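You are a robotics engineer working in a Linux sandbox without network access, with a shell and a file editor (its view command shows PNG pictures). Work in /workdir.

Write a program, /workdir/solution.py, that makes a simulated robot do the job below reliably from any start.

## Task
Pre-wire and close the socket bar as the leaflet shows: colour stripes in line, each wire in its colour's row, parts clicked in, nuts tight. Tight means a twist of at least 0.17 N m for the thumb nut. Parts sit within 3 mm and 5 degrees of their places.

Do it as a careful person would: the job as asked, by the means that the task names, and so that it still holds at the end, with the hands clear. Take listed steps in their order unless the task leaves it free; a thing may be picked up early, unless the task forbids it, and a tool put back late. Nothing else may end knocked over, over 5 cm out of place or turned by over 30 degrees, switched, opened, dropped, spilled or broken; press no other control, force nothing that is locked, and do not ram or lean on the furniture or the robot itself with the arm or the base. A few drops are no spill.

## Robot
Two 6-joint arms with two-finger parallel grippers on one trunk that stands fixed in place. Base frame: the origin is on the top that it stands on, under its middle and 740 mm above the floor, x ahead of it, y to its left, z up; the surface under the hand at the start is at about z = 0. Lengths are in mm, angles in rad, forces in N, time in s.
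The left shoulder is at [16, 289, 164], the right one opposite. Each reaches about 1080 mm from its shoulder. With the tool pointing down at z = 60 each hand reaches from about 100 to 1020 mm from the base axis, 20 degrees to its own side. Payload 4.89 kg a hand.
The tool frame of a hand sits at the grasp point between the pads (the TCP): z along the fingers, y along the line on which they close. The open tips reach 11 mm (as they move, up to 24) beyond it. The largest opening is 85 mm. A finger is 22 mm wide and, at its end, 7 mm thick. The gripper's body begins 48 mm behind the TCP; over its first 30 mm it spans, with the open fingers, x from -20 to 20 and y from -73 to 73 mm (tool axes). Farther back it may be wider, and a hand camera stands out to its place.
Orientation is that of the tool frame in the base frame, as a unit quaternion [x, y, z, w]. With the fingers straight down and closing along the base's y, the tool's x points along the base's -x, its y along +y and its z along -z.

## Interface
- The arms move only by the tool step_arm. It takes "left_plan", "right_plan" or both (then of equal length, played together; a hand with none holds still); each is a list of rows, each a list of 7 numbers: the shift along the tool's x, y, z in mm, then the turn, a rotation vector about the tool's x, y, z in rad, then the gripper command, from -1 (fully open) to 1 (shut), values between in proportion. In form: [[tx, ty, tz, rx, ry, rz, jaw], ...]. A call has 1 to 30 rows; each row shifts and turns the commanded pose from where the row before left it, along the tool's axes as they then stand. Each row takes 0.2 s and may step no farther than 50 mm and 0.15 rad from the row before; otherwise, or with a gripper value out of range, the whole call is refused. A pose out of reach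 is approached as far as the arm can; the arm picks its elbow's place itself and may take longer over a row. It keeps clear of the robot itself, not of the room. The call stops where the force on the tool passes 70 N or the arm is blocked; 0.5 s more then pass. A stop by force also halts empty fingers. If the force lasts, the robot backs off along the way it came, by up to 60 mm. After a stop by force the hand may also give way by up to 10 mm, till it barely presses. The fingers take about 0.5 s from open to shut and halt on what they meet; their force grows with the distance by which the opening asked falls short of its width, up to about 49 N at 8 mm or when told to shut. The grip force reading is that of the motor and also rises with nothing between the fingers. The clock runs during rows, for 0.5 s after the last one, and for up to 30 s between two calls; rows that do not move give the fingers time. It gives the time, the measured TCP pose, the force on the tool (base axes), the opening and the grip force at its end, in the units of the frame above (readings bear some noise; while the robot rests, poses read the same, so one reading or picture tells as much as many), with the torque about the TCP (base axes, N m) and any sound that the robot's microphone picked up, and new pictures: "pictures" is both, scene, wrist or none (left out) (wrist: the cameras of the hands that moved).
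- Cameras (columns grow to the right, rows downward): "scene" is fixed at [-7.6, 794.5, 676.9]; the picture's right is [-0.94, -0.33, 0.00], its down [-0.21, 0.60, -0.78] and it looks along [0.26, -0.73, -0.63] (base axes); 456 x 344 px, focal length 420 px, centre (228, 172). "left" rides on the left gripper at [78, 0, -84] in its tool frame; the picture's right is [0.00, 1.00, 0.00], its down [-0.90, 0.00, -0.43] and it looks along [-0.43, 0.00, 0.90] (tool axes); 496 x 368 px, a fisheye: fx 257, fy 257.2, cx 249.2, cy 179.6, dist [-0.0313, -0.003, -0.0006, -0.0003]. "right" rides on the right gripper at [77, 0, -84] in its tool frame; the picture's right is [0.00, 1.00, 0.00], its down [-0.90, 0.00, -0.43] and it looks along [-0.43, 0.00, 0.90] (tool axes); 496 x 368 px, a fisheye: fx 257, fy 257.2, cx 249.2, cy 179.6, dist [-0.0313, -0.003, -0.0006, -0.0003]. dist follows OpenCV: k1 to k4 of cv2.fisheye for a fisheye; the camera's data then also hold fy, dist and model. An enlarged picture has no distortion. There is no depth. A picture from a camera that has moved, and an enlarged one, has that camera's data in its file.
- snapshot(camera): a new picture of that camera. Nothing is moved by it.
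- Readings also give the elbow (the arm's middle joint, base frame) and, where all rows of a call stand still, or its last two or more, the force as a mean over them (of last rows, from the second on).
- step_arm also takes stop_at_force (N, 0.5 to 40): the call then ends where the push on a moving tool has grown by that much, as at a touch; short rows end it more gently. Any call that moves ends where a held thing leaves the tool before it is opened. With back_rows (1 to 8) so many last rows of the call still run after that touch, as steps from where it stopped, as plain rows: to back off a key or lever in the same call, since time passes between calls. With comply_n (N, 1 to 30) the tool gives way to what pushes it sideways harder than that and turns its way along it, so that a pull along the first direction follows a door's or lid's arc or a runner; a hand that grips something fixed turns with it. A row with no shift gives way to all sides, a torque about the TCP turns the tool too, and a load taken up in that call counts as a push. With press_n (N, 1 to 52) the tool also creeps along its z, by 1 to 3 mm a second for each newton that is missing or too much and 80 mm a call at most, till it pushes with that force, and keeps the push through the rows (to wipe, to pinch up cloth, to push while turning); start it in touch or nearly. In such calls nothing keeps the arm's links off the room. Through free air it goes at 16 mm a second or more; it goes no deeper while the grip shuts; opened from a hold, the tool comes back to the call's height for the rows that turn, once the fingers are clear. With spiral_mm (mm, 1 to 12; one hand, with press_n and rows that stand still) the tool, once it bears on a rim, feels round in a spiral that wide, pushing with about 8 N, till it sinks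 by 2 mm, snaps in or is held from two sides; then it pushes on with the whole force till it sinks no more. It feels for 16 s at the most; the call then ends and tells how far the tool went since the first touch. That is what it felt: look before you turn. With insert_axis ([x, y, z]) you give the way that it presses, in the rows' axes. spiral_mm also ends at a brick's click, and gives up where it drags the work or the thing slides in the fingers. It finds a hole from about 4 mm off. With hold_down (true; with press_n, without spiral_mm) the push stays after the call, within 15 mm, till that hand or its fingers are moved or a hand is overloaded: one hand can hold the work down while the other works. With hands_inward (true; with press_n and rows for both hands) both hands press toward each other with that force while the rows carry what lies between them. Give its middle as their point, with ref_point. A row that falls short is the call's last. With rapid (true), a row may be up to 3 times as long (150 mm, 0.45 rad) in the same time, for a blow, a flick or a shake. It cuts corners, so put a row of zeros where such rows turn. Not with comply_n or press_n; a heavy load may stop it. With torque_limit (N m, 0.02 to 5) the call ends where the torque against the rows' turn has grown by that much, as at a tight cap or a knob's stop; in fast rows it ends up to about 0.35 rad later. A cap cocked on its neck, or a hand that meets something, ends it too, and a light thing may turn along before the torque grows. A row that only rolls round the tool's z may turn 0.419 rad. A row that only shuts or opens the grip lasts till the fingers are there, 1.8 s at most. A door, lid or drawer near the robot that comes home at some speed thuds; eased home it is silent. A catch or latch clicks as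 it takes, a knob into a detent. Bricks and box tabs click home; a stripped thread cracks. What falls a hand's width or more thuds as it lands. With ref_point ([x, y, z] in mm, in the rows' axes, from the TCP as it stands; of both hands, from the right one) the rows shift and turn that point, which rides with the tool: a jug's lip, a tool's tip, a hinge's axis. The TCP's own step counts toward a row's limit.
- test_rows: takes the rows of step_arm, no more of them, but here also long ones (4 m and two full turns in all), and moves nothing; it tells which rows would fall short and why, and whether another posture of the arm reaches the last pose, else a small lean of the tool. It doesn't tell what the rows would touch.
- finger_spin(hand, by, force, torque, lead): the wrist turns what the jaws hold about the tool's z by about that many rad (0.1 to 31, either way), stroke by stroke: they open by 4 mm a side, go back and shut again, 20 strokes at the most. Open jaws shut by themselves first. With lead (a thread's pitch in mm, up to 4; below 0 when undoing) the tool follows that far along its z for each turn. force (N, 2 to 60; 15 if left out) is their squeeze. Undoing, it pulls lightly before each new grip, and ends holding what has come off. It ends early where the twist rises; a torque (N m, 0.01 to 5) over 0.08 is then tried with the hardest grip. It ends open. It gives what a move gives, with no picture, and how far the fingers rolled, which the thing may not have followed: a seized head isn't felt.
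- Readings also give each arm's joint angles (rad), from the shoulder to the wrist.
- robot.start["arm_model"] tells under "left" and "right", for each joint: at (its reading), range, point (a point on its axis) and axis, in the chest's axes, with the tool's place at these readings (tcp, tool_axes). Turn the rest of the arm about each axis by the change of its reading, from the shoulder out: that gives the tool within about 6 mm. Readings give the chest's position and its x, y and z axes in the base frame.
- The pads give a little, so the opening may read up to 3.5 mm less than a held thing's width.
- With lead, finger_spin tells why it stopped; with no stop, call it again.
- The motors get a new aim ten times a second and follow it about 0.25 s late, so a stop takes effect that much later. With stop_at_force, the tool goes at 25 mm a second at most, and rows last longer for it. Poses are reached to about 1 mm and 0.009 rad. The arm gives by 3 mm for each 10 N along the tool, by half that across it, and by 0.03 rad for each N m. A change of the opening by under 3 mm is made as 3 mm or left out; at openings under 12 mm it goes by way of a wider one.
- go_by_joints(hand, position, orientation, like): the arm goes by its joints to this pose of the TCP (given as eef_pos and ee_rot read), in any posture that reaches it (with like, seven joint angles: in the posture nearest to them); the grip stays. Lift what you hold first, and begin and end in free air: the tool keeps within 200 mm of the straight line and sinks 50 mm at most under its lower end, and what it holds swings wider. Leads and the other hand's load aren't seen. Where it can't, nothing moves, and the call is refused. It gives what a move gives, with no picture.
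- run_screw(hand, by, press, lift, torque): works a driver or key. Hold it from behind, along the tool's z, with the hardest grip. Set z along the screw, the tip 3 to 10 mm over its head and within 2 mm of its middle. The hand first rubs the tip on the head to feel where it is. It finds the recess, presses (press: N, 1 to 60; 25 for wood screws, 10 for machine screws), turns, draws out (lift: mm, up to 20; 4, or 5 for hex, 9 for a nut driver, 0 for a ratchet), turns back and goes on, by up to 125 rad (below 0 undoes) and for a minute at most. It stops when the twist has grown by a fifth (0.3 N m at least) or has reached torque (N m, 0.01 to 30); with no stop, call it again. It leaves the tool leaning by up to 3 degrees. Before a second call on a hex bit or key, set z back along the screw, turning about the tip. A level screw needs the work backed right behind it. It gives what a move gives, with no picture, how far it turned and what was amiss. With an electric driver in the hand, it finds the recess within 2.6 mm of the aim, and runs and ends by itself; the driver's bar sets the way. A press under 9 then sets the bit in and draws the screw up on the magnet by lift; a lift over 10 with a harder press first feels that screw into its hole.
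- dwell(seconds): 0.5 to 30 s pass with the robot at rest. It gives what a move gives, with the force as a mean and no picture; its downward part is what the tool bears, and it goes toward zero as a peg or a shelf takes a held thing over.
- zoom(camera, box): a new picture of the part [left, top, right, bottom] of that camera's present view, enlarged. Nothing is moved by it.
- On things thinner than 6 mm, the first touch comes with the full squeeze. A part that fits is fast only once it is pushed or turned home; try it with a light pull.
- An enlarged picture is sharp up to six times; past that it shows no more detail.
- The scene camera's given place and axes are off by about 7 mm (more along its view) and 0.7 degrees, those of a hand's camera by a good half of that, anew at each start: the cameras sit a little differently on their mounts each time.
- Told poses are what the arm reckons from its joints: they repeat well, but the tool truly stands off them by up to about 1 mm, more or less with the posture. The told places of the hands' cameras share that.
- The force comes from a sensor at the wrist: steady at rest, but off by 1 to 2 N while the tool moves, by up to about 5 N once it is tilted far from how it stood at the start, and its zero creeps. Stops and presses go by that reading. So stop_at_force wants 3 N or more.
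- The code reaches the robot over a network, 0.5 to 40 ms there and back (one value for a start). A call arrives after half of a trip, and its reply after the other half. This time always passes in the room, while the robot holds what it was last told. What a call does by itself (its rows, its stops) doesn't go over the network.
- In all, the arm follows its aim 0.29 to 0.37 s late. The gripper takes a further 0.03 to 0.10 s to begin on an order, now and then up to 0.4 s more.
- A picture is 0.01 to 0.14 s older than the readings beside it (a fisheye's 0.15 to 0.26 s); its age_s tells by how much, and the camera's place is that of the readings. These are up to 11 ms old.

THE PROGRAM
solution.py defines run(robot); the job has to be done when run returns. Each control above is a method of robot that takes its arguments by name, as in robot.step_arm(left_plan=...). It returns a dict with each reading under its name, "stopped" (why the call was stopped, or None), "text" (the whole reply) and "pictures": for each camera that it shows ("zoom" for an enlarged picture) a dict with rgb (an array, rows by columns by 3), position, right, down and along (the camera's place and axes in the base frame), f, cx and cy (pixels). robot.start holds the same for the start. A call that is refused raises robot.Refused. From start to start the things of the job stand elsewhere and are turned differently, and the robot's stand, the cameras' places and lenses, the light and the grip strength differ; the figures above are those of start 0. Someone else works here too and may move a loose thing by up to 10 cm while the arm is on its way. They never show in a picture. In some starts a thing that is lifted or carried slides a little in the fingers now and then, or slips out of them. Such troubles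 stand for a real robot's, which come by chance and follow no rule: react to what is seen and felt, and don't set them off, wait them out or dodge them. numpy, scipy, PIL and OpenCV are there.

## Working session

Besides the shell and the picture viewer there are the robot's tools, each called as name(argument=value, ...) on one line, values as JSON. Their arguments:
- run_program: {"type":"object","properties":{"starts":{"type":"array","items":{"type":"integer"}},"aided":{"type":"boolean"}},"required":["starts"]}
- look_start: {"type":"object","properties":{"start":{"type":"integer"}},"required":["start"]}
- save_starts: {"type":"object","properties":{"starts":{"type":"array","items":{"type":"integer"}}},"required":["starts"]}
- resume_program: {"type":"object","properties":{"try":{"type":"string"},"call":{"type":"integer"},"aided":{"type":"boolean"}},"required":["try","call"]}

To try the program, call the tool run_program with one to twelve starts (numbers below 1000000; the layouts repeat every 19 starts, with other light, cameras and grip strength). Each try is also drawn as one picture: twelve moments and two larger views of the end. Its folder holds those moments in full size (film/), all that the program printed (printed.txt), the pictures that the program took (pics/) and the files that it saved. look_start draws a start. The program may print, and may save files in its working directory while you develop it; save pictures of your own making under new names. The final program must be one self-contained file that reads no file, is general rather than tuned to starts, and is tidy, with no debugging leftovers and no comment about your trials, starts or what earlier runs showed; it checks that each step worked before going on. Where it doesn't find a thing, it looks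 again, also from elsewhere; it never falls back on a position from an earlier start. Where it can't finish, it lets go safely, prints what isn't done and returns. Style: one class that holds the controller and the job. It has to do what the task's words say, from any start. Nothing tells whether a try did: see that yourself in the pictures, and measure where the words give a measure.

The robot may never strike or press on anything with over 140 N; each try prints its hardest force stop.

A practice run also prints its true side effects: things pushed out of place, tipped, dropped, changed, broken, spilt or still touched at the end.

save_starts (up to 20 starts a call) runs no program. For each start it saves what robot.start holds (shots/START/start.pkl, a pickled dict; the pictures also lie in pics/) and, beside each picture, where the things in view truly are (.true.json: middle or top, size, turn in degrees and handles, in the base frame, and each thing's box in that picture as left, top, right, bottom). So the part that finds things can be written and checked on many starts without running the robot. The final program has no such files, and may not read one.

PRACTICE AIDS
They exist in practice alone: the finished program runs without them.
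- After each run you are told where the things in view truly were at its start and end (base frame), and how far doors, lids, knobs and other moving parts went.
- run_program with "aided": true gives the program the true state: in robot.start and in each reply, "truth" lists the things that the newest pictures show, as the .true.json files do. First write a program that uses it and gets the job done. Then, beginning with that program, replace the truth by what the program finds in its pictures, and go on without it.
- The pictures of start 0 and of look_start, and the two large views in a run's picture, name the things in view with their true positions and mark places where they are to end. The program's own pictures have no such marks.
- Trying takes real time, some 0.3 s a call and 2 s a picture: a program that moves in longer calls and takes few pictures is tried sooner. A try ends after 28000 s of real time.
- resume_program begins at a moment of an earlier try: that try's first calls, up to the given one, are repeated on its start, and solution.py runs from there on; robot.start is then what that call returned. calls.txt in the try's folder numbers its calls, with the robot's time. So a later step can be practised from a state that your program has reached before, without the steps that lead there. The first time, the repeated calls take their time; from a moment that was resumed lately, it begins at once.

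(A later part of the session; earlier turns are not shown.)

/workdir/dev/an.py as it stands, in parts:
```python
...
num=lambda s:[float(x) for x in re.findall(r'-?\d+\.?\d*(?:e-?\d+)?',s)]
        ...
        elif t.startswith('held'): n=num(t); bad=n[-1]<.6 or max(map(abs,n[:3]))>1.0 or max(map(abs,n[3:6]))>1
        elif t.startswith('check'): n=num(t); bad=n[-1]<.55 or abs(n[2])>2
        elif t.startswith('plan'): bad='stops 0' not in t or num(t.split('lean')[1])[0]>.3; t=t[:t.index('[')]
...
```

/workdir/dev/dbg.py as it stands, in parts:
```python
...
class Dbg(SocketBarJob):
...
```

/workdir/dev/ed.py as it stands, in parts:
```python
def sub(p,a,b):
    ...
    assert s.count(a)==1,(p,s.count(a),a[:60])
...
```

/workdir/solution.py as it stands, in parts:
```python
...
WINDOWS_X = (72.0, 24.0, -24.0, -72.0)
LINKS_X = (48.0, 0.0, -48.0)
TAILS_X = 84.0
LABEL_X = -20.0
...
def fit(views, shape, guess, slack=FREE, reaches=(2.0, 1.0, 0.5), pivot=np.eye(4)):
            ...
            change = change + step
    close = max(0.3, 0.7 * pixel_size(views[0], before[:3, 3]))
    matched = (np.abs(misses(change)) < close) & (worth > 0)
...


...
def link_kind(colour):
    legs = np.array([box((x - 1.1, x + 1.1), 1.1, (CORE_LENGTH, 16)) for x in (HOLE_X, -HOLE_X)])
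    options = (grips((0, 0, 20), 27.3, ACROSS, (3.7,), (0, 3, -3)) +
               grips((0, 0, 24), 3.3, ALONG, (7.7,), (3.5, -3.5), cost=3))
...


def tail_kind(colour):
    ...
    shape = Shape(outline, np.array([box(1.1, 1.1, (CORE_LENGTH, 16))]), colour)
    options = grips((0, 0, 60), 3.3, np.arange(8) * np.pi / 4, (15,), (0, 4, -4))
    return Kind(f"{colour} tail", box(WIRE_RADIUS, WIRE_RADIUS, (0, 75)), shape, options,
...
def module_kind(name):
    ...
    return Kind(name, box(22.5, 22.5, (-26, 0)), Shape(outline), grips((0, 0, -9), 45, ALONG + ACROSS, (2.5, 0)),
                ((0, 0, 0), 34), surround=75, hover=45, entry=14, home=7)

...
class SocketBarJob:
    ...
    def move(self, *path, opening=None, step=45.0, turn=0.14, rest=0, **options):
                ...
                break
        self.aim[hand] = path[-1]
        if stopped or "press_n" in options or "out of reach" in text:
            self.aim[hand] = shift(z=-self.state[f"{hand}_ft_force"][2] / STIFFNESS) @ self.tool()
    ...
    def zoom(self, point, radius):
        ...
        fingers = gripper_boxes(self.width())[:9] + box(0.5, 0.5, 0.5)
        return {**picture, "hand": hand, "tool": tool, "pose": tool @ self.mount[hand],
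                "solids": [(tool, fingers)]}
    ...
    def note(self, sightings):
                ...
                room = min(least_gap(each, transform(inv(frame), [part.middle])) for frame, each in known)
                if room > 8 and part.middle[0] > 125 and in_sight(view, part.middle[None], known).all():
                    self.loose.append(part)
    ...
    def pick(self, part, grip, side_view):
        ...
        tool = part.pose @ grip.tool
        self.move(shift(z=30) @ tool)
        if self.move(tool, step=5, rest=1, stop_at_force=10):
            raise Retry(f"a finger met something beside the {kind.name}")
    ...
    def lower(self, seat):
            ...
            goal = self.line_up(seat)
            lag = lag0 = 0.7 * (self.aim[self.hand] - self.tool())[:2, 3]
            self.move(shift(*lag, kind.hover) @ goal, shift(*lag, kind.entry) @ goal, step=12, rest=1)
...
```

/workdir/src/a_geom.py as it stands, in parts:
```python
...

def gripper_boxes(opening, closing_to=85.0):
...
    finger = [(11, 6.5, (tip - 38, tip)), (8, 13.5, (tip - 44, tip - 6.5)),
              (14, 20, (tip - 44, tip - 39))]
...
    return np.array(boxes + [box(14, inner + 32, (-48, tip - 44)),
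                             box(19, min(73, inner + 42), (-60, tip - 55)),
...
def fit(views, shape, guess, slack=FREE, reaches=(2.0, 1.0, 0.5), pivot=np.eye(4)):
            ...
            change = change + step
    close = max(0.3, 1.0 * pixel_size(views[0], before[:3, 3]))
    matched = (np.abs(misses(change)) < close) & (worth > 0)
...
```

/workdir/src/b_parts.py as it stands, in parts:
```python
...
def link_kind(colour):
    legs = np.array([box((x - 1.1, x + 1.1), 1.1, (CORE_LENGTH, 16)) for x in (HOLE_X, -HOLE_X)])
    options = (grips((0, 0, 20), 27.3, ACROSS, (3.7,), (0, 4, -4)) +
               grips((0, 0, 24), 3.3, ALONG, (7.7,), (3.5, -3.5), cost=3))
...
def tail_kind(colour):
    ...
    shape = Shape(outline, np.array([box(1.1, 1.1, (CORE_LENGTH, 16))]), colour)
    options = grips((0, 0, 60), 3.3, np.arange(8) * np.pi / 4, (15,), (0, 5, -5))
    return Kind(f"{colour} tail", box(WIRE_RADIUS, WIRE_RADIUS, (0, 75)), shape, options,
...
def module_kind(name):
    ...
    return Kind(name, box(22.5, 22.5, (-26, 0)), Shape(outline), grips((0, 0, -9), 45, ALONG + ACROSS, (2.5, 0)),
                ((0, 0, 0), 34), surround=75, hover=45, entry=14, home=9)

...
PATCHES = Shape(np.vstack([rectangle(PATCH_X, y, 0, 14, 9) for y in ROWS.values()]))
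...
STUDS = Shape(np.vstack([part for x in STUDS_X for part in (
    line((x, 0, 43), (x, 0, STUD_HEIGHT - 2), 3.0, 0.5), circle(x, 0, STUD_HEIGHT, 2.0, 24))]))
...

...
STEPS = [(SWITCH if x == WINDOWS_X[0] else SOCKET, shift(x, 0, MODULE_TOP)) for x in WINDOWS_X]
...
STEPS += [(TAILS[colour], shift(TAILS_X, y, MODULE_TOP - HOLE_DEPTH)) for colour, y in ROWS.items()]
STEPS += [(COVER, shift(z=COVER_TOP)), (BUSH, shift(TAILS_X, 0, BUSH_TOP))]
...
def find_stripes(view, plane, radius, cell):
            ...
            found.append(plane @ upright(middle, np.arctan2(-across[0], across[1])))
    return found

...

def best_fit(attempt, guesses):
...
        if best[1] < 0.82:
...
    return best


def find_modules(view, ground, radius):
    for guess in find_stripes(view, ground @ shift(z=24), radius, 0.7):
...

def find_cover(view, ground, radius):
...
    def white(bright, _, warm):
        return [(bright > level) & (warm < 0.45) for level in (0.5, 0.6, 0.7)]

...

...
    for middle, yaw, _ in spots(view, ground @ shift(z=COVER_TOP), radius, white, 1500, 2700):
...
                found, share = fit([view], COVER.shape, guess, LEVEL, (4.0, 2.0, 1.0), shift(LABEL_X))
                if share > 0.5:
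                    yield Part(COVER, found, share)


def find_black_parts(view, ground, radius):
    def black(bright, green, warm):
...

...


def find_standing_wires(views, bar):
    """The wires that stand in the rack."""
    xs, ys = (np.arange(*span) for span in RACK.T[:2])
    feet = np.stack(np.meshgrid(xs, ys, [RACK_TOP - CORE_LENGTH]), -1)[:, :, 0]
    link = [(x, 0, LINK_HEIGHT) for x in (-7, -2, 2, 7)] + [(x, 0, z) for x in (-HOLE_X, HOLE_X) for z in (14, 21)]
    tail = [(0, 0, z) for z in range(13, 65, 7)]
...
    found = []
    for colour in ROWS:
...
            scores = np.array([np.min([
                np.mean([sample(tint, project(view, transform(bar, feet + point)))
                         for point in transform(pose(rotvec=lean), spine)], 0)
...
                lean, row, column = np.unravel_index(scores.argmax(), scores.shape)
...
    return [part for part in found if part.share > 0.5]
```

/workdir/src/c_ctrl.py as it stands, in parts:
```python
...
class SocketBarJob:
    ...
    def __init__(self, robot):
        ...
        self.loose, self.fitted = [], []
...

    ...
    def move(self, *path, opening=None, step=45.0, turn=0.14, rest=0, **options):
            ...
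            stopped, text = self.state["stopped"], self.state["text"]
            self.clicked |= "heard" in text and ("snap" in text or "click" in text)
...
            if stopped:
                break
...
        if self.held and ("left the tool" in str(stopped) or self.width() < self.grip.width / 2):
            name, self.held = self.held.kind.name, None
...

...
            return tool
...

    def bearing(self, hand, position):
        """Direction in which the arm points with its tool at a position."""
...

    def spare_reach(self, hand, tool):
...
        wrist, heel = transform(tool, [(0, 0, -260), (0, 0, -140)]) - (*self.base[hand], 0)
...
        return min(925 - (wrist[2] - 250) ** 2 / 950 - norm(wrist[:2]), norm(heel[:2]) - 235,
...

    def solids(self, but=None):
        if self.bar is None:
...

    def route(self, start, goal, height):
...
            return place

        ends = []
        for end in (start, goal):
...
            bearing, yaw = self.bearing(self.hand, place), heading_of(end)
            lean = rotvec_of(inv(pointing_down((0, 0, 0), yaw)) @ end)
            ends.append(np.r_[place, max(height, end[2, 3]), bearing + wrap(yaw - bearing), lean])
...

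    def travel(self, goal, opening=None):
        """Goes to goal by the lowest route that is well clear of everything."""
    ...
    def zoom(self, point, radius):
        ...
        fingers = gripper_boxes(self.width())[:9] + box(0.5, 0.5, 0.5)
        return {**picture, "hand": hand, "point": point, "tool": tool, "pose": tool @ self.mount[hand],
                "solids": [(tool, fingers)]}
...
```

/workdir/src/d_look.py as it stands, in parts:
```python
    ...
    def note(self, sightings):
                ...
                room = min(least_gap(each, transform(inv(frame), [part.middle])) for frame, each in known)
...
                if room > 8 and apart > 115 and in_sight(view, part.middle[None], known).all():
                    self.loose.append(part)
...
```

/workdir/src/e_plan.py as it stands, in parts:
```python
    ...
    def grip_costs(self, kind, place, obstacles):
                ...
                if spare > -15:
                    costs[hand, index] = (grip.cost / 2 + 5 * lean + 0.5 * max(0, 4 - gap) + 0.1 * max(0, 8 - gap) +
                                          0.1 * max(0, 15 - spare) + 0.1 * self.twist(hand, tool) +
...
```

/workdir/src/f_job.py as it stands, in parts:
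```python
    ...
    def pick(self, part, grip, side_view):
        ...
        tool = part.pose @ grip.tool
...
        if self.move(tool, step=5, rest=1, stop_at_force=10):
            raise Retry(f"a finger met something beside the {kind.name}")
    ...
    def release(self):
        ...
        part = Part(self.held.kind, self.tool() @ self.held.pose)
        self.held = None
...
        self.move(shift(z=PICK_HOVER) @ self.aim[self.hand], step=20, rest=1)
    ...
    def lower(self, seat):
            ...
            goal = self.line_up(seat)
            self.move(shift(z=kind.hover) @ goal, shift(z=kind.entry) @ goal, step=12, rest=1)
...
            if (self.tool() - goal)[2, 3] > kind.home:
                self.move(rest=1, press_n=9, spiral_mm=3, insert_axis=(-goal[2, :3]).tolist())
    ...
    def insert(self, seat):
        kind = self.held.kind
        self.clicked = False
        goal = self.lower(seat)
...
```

```bash
cd /workdir && cp -r src old/src_r34 && PYTHONPATH=dev python3 - <<'EOP'
from ed import *
between('a_geom','def gripper_boxes','    return np.array(boxes +','''def gripper_boxes(opening, closing_to=85.0):
    """Fingers with the room that they sweep, linkage, body, camera and wrist in the tool frame."""
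    shut, inner = min(opening, closing_to) / 2, opening / 2
    tip = tip_reach(2 * shut)
    finger = [(11, 6.5, (tip - 38, tip)), (8, 13.5, (tip - 44, tip - 6.5)),
              (14, 20, (tip - 44, tip - 39))]
    boxes = [box(x, sorted((s * shut, s * (inner + y))), z) for x, y, z in finger for s in (1, -1)]
''')
sub('a_geom','close = max(0.3, 0.7 * pixel_size','close = max(0.3, 1.0 * pixel_size')
sub('b_parts','ACROSS, (3.7,), (0, 3, -3))','ACROSS, (3.7,), (0, 4, -4))')
sub('b_parts','(15,), (0, 4, -4))','(15,), (0, 5, -5))')
sub('b_parts','hover=45, entry=14, home=7)','hover=45, entry=14, home=9)')
between('b_parts','PLATE = Shape(','STUDS = Shape','''PLATE = Shape(np.vstack([PATCHES.outline, rectangle(0, 0, 0, 271.4, 57.2, 4, 3)] +
                        [rectangle(x, 0, 0, 46, 46.2, 3, 2.5) for x in WINDOWS_X]))
''')
between('b_parts',"# The leaflet's steps.",'STEPS += [(TAILS','''# The leaflet's steps. The first link of each colour stands next to a tail in the rack and can only
# be gripped flat, which takes free rows beside its seat. No other link has more than one neighbour.
LINK_ORDER = (("green", 48), ("red", 0), ("blue", -48), ("green", 0), ("green", -48),
              ("red", 48), ("red", -48), ("blue", 48), ("blue", 0))
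STEPS = [(SWITCH if x == WINDOWS_X[0] else SOCKET, shift(x, 0, MODULE_TOP)) for x in WINDOWS_X]
STEPS += [(LINKS[colour], shift(x, ROWS[colour], MODULE_TOP - HOLE_DEPTH)) for colour, x in LINK_ORDER]
''')
sub('a_geom','LINKS_X = (48.0, 0.0, -48.0)\n','')
between('b_parts','def best_fit','def find_modules','''def best_fit(attempt, guesses):
    """The best pose and share that attempt gives for the guesses, of which the first is the likeliest."""
    best = attempt(guesses[0])
    bound = best[1] + 0.08
    for guess in guesses[1:]:
        if best[1] < 0.82:
            result = attempt(guess)
            if result[1] > max(bound, best[1]):
                best = result
    return best


''')
between('b_parts','def find_cover','def find_black_parts','''def find_cover(view, ground, radius):
    """The cover is told by its white label on a grey body, and its direction by the dark slot."""
    def white(bright, _, warm):
        return [(bright > level) & (warm < 0.45) for level in (0.5, 0.6, 0.7)]

    def tone(guess, xs):
        points = transform(guess, [[(x, y, 0) for x in xs for y in (-13, -8, 8, 13)]])
        return np.median(sample(toned, project(view, points)), 1)[0]

    toned = np.dstack(tones(view["rgb"].astype(np.float32))).astype(np.float32)
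    for middle, yaw, _ in spots(view, ground @ shift(z=COVER_TOP), radius, white, 1500, 2700):
        for guess in (upright(middle, yaw + turn) @ shift(-LABEL_X) for turn in ALONG):
            near, far, slot = tone(guess, (35, 60, 105)), tone(guess, (-70, -90)), tone(guess, (TAILS_X,))
            grey = min(near[0], far[0]) > 0.2 and max(near[1], far[1]) < -0.06 and np.abs(near - far).max() < 0.3
            if grey and slot[0] < near[0] - 0.4 and in_sight(view, transform(guess, [(TAILS_X + 10, 0, 0)])).all():
                found, share = fit([view], COVER.shape, guess, LEVEL, (4.0, 2.0, 1.0), shift(LABEL_X))
                if share > 0.5:
                    yield Part(COVER, found, share)


''')
between('b_parts','def find_standing_wires',None,'''def wire_tint(view, colour):
    """How much each pixel stands out from its surroundings in a wire's colour."""
    tint = np.clip(colour_strength(cv2.blur(view["rgb"], (3, 3)), colour), 0, 1.2)
    size = int(9 / pixel_size(view, view["point"])) | 1
    return cv2.morphologyEx(tint, cv2.MORPH_TOPHAT, np.ones((size, size), np.uint8))


def find_standing_wires(views, bar):
    """The wires that stand in the rack."""
    xs, ys = (np.arange(*span) for span in RACK.T[:2])
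    feet = np.stack(np.meshgrid(xs, ys, [RACK_TOP - CORE_LENGTH]), -1)[:, :, 0]
    link = [(x, 0, LINK_HEIGHT) for x in (-7, -2, 2, 7)] + [(x, 0, z) for x in (-HOLE_X, HOLE_X) for z in (14, 21)]
    tail = [(0, 0, z) for z in range(13, 65, 7)]
    leans = list(product(np.linspace(-0.07, 0.07, 5), np.linspace(-0.07, 0.07, 5), [0]))
    found = []
    for colour in ROWS:
        tints = [wire_tint(view, colour) for view in views]
        for kind, spine, turns, count in ((LINKS[colour], link, leans[2::5], 3), (TAILS[colour], tail, leans, 1)):
            scores = np.array([np.min([
                np.mean([sample(tint, project(view, transform(bar, feet + point)))
                         for point in transform(pose(rotvec=lean), spine)], 0)
                for view, tint in zip(views, tints)], 0) for lean in turns])
            for _ in range(count):
                for part in found:
                    scores[:, norm(transform(bar, feet) - part.pose[:3, 3], axis=2) < 28] = 0
                lean, row, column = np.unravel_index(scores.argmax(), scores.shape)
                if scores.max() > 0.3:
                    guess = bar @ pose(feet[row, column], turns[lean])
                    found.append(Part(kind, *refine(views, kind, guess, 2.0)))
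                    found[-1].score = scores.max()
    return [part for part in found if part.share > 0.5]
''')
# controller
between('c_ctrl','        self.aim[hand] = path[-1]\n','        if self.held and (','''        self.aim[hand] = self.reckon_aim(path[-1], "press_n" in options, rest)
''')
sub('c_ctrl','''    def bearing(self''','''    def reckon_aim(self, goal, pressed, rested):
        """The commanded pose after a move. After a rest in free air it is drawn toward the measured
        one, so that the next move makes up for the arm's error at the tip of the tool or its load."""
        tool, text = self.tool(), self.state["text"]
        if "now the measured one" in text or "out of reach" in text:
            return tool
        if pressed or self.state["stopped"]:
            give = self.state[f"{self.hand}_ft_force"][2] / STIFFNESS
            return shift(*(tool - goal)[:2, 3], (tool - goal)[2, 3] - give) @ goal
        tip = self.held.pose[:3, 3] if self.held else (0, 0, 20)
        return shift(*(0.7 * bool(rested) * (transform(tool, tip) - transform(goal, tip)))) @ goal

    def bearing(self''')
sub('c_ctrl','''            self.clicked |= "heard" in text and ("snap" in text or "click" in text)
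''','''            self.clicked |= "heard" in text and ("snap" in text or "click" in text)
            self.popped |= "heard" in text and "pop" in text
''')
sub('c_ctrl','self.clicked = False','self.clicked = self.popped = False')
between('c_ctrl','    def spare_reach','    def solids','''    def spare_reach(self, hand, tool):
        """By how much a tool pose lies within the arm's range and clear of the other arm, roughly."""
        wrist, heel = transform(tool, [(0, 0, -260), (0, 0, -140)]) - (*self.base[hand], 0)
        rim = transform(tool, [(0, 0, -140), (100, 0, -100), (-50, 0, -100), (0, 73, -60), (0, -73, -60),
                               (0, 50, 0), (0, -50, 0)])
        apart = norm(rim[:, :2] - self.base[OTHER[hand]], axis=1)
        return min(925 - (wrist[2] - 250) ** 2 / 950 - norm(wrist[:2]), norm(heel[:2]) - 235,
                   150 * (2.95 - self.twist(hand, tool)), apart.min() - 92, apart[0] - 45 - 0.4 * heel[2])

''')
between('c_ctrl','    def route','    def travel','''    def route(self, start, goal, height):
        """Poses from start to goal by way of a height, round the arms' bases and within the wrist's turn."""
        def outside(place):
            for hand, least, most in ((OTHER[self.hand], 190, 2000), (self.hand, 245, 860)):
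                out = place - self.base[hand]
                place = self.base[hand] + unit(out) * np.clip(norm(out), least, most)
            return place

        ends = []
        for end in (start, goal):
            place = outside(end[:2, 3])
            bearing, yaw = self.bearing(self.hand, place), heading_of(end)
            lean = rotvec_of(inv(pointing_down((0, 0, 0), yaw)) @ end)
            ends.append(np.r_[place, max(height, end[2, 3]), bearing + wrap(yaw - bearing), lean])
        return [pointing_down((*outside(values[:2]), values[2]), values[3]) @ pose(rotvec=values[4:])
                for values in np.linspace(*ends, 7)] + [goal]

''')
sub('c_ctrl','''"hand": hand, "tool": tool,''','''"hand": hand, "point": point, "tool": tool,''')
sub('d_look','''                if room > 8 and part.middle[0] > 125 and''','''                apart = min(norm(part.middle[:2] - base) for base in (*self.base.values(), (0, 0)))
                if room > 8 and apart > 115 and''')
sub('e_plan','0.5 * max(0, 4 - gap) +','0.5 * max(0, 4 - gap) + 0.1 * max(0, 8 - gap) +')
sub('e_plan','[:12]:','[:25]:')
sub('f_job','''        self.move(shift(z=30) @ tool)
        if self.move(tool, step=5''','''        self.move(shift(z=30) @ tool, rest=1)
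        if self.move(tool, step=5''')
sub('f_job','''        self.held = None
        self.move(opening=self.grip.width + FINGER_ROOM)''','''        self.held = None
        self.move(opening=max(13, self.grip.width + 8))''')
between('f_job','            lag = lag0','            if (self.tool() - goal)[2, 3] > kind.home','''            self.move(shift(z=kind.hover) @ goal, shift(z=kind.entry) @ goal, step=12, rest=1)
            self.say('entry', (self.tool() @ self.held.pose - goal @ self.held.pose)[:2, 3])
            self.move(shift(z=-1) @ goal, step=1.5 + kind.entry / 30, stop_at_force=11)
            self.say('lowered', (self.tool() - goal)[2, 3], 'off', (self.tool() @ self.held.pose - goal @ self.held.pose)[:2, 3])
''')
EOP
cat dev/vis.py dev/truth.py; for r in runs/02[4-8]_* runs/033*; do echo -n "$r: "; ls $r/v*.pkl 2>/dev/null | head -24 | sed 's/.*v0*//; s/.pkl//' | tr '\n' ' '; echo; done
```

```text
import sys,pickle; sys.path.insert(0,'dev'); sys.path.insert(0,'src')
exec(open("src/a_geom.py").read()); exec(open("src/b_parts.py").read())
from sheet import sheet
np.set_printoptions(precision=2,suppress=True,linewidth=170)
def oldview(f,h):
    import meas
    q=meas.load(f,h); q['pose']=camera_pose(q); q['cx']+=.5; q['cy']+=.5; return q
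def draw(v,outline,T,s=2,col=(255,0,255),im=None):
    if im is None: im=cv2.resize(v['rgb'][:,:,::-1],None,fx=s,fy=s,interpolation=cv2.INTER_CUBIC)
    for u in project(v,outline_points(v,outline,T)[0]):
        if np.all(np.abs(u)<5000): cv2.circle(im,(int((u[0]+.5)*s),int((u[1]+.5)*s)),1,col,-1)
    return im
def desc(T): return f"{T[:3,3]} yaw {np.degrees(yaw_of(T)):.2f} tilt {np.degrees(tilt_of(T)):.2f}"
import json
for i in range(19):
    T={}
    for c in ['scene','left','right']:
        for t in json.load(open(f'shots/{i}/pics/000_{c}.true.json'))['things']:
            T[(t['name'],tuple(t['centre']))]=t
    print(i)
    for k,t in T.items():
        if 'link' in k[0] and 'green' not in k[0]: continue
        print('   ',t['name'],t['centre'],t['size'],t['yaw'],t['tilt'],{a:b for a,b in t.items() if a not in('name','centre','size','yaw','tilt','box')})
runs/024_start9: 5 7 9 11 13 15 18 20 23 27 29 31 33 35 37 39 41 43 45 47 49 
runs/025_start20: 6 8 10 12 14 16 18 20 22 26 28 30 32 34 36 38 41 43 45 47 
runs/025_start21: 5 7 9 11 13 15 17 19 21 25 27 29 31 33 35 37 39 41 43 45 
runs/025_start24: 5 7 9 11 13 15 17 19 21 25 27 29 31 33 35 37 39 41 43 45 
runs/025_start25: 5 7 9 11 13 15 17 19 21 25 27 29 31 33 35 37 39 41 43 45 
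runs/025_start30: 5 7 9 11 13 15 17 19 21 25 27 29 31 33 35 37 39 41 43 45 
runs/025_start31: 5 7 9 11 13 15 17 19 21 25 27 29 31 33 35 37 39 41 43 45 
runs/025_start32: 5 7 9 11 13 15 17 19 21 25 27 29 31 33 35 37 39 41 43 45 
runs/025_start34: 5 7 9 11 13 15 17 19 21 25 27 29 31 33 35 37 40 42 44 46 
runs/025_start35: 5 7 9 11 13 15 17 19 21 25 27 29 31 33 35 37 40 42 44 46 
runs/026_start0: 5 7 9 11 13 15 17 19 24 26 28 30 32 34 36 39 41 43 45 47 49 51 
runs/027_start0: 5 7 9 11 13 15 17 19 24 26 28 30 32 34 36 39 41 43 45 47 49 51 
runs/028_start0: 5 7 9 11 13 15 17 19 24 26 28 30 32 34 36 39 41 43 45 47 49 51 55 58 
runs/033_start1: 6 8 10 12 14 16 18 20 25 27 29 31 33 35 37 39 41 43 45 47 49 51 55 58 
runs/033_start2: 5 7 9 11 13 15 17 19 24 26 28 30 32 34 36 38 40 42 44 46 48 50 54 57 
runs/033_start3: 5 7 9 11 13 15 17 19 24 26 28 30 32 34 36 38 40 42 44 46 48 50 54 57 
runs/033_start4: 5 7 9 11 13 15 17 19 24 26 28 30 32 34 36 38 40 42 44 46 48 50 58 66 
runs/033_start5: 5 7 9 11 13 15 17 19 24 26 28 30 32 34 36 38 40 42 44 46 48 50 88 
runs/033_start6: 5 7 9 11 13 15 17 20 25 27 29 31 33 35 37 39 41 43 45 47 49 51 58 65 
```

```bash
cd /workdir && cat > dev/job.py <<'EOP'
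"""offline access to the job class"""
import sys,glob; sys.path.insert(0,'dev')
from sv import *
exec(''.join(open(f).read() for f in sorted(glob.glob('src/[c-y]_*.py'))))
class Off(SocketBarJob):
    def __init__(s,bar,quiet=True):
        s.bar=bar; s.loose=[]; s.fitted=[]; s.held=None; s.hand='right'; s.quiet=quiet
        s.base={'left':np.array([60.,420]),'right':np.array([60.,-420])}
    def say(s,*a):
        if not s.quiet: print(*[desc(x) if isinstance(x,np.ndarray) and x.shape==(4,4) else x for x in a])
    def save(s): pass
def survey_views(r):
    """(wide views, rack views) of the first survey"""
    ns=nums(r); V=[L(r,n) for n in ns[15:24]]
    V=[v for v in V if v['hand']=='right']; out=[];rack=[]
    for v in V:
        p=transform(inv(v['bar']),v['point'])
        if abs(p[2]-15)<.5 and len(rack)<2: rack.append(v)
        elif abs(p[2])<.5 and abs(p[1])>5 and not rack: out.append(v)
    return out,rack
EOP
cat > dev/x.py <<'EOP'
import sys; sys.path.insert(0,'dev')
from job import *
import time
from collections import Counter
for r in sys.argv[1:]:
    W,R=survey_views(r); j=Off(W[-1]['bar']); t=time.time()
    if len(R)==2: j.loose=find_standing_wires(R,j.bar)
    w=[f"{p.kind.name[0]}{p.kind.name.split()[1][0]}{getattr(p,'score',0):.2f}/{p.share:.2f}" for p in j.loose]; t1=time.time()-t; n=len(j.loose)
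    j.note([(v,v['point'],200) for v in W])
    print(r,len(W),len(R),f'{t1:.1f}s {time.time()-t-t1:.1f}s',dict(Counter(p.kind.name[:4] for p in j.loose[n:])),[round(p.share,2) for p in j.loose if p.kind is COVER],n,*[x for x in w if x[1]=='t' or float(x[-4:])<.8 or float(x[2:6])<.6])
EOP
python3 dev/x.py 24 25.20 25.21 25.24 25.25 25.30 25.31 25.32 25.34 25.35 28 33.1 33.2 33.3 33.4 33.5 33.6
```

```text
24 4 0 0.0s 6.0s {'back': 1, 'sock': 3, 'swit': 1, 'thum': 2, 'cabl': 1} [np.float64(0.91)] 0
25.20 4 0 0.0s 6.9s {'back': 1, 'swit': 1, 'sock': 3, 'thum': 2, 'cabl': 1} [np.float64(0.84)] 0
25.21 4 0 0.0s 5.9s {'back': 1, 'sock': 3, 'swit': 1, 'thum': 2, 'cabl': 1} [np.float64(0.93)] 0
25.24 4 0 0.0s 6.6s {'back': 1, 'sock': 3, 'swit': 1, 'thum': 2, 'cabl': 1} [np.float64(0.93)] 0
25.25 4 0 0.0s 6.3s {'back': 1, 'sock': 3, 'swit': 1, 'thum': 2, 'cabl': 1} [np.float64(0.87)] 0
25.30 4 0 0.0s 5.6s {'back': 1, 'sock': 3, 'swit': 1, 'thum': 2, 'cabl': 1} [np.float64(0.86)] 0
25.31 4 0 0.0s 6.9s {'back': 1, 'sock': 3, 'swit': 1, 'thum': 2, 'cabl': 1} [np.float64(0.94)] 0
25.32 4 0 0.0s 6.2s {'back': 1, 'sock': 3, 'swit': 1, 'thum': 2, 'cabl': 1} [np.float64(0.95)] 0
25.34 4 0 0.0s 7.1s {'back': 1, 'sock': 3, 'swit': 1, 'thum': 2, 'cabl': 1} [np.float64(0.96)] 0
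25.35 4 0 0.0s 6.0s {'back': 1, 'sock': 3, 'swit': 1, 'thum': 2, 'cabl': 1} [np.float64(0.97)] 0
28 5 2 1.6s 7.9s {'back': 1, 'sock': 3, 'swit': 1, 'thum': 2, 'cabl': 1} [np.float64(0.94)] 12 gt0.86/0.87 rt1.01/0.98 bt1.20/1.00
33.1 5 2 1.4s 6.0s {'back': 1, 'sock': 3, 'swit': 1, 'cabl': 1, 'thum': 2} [np.float64(0.96)] 12 gt0.73/0.98 rt0.97/0.98 bt1.09/0.99
33.2 5 2 1.5s 7.7s {'back': 1, 'swit': 1, 'sock': 3, 'cabl': 1, 'thum': 2} [np.float64(0.87)] 12 gl0.91/0.76 gl0.88/0.77 gt0.92/0.67 rt0.90/0.78 bt1.20/1.00
33.3 5 2 1.8s 7.3s {'back': 1, 'sock': 3, 'swit': 1, 'cabl': 1, 'thum': 2} [np.float64(0.93)] 12 gt0.82/0.68 rt0.86/0.79 bt1.14/0.86
33.4 5 2 1.5s 8.5s {'back': 1, 'sock': 3, 'swit': 1, 'cabl': 1, 'thum': 2} [np.float64(0.82)] 12 gl0.84/0.72 gl0.81/0.61 gl0.74/0.72 gt0.59/0.58 rt0.91/0.85 bl1.20/0.73 bl1.19/0.71 bt1.10/0.54
33.5 5 2 1.5s 7.8s {'back': 1, 'sock': 3, 'swit': 1, 'cabl': 1, 'thum': 2} [np.float64(0.93)] 12 gl0.89/0.77 gl0.88/0.79 gt0.80/0.70 rt0.88/0.98 bl1.20/0.79 bt1.15/0.73
33.6 5 2 1.5s 7.5s {'back': 1, 'sock': 3, 'swit': 1, 'cabl': 1, 'thum': 2} [np.float64(0.93)] 12 gt0.98/0.97 rt1.04/0.99 bt1.20/1.00
```

```bash
cd /workdir && PYTHONPATH=dev python3 - <<'EOP'
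from ed import *
sub('b_parts','''                    found[-1].score = scores.max()
    return [part for part in found if part.share > 0.5]''','''    return found''')
sub('b_parts','scores.max() > 0.3:','scores.max() > 0.42:')
sub('dev/an.py',"elif t.startswith('check')","elif t.startswith('entry'): bad=max(map(abs,num(t)))>1.0\n        elif t.startswith('check')")
EOP
./mk full
```

```text
built
```

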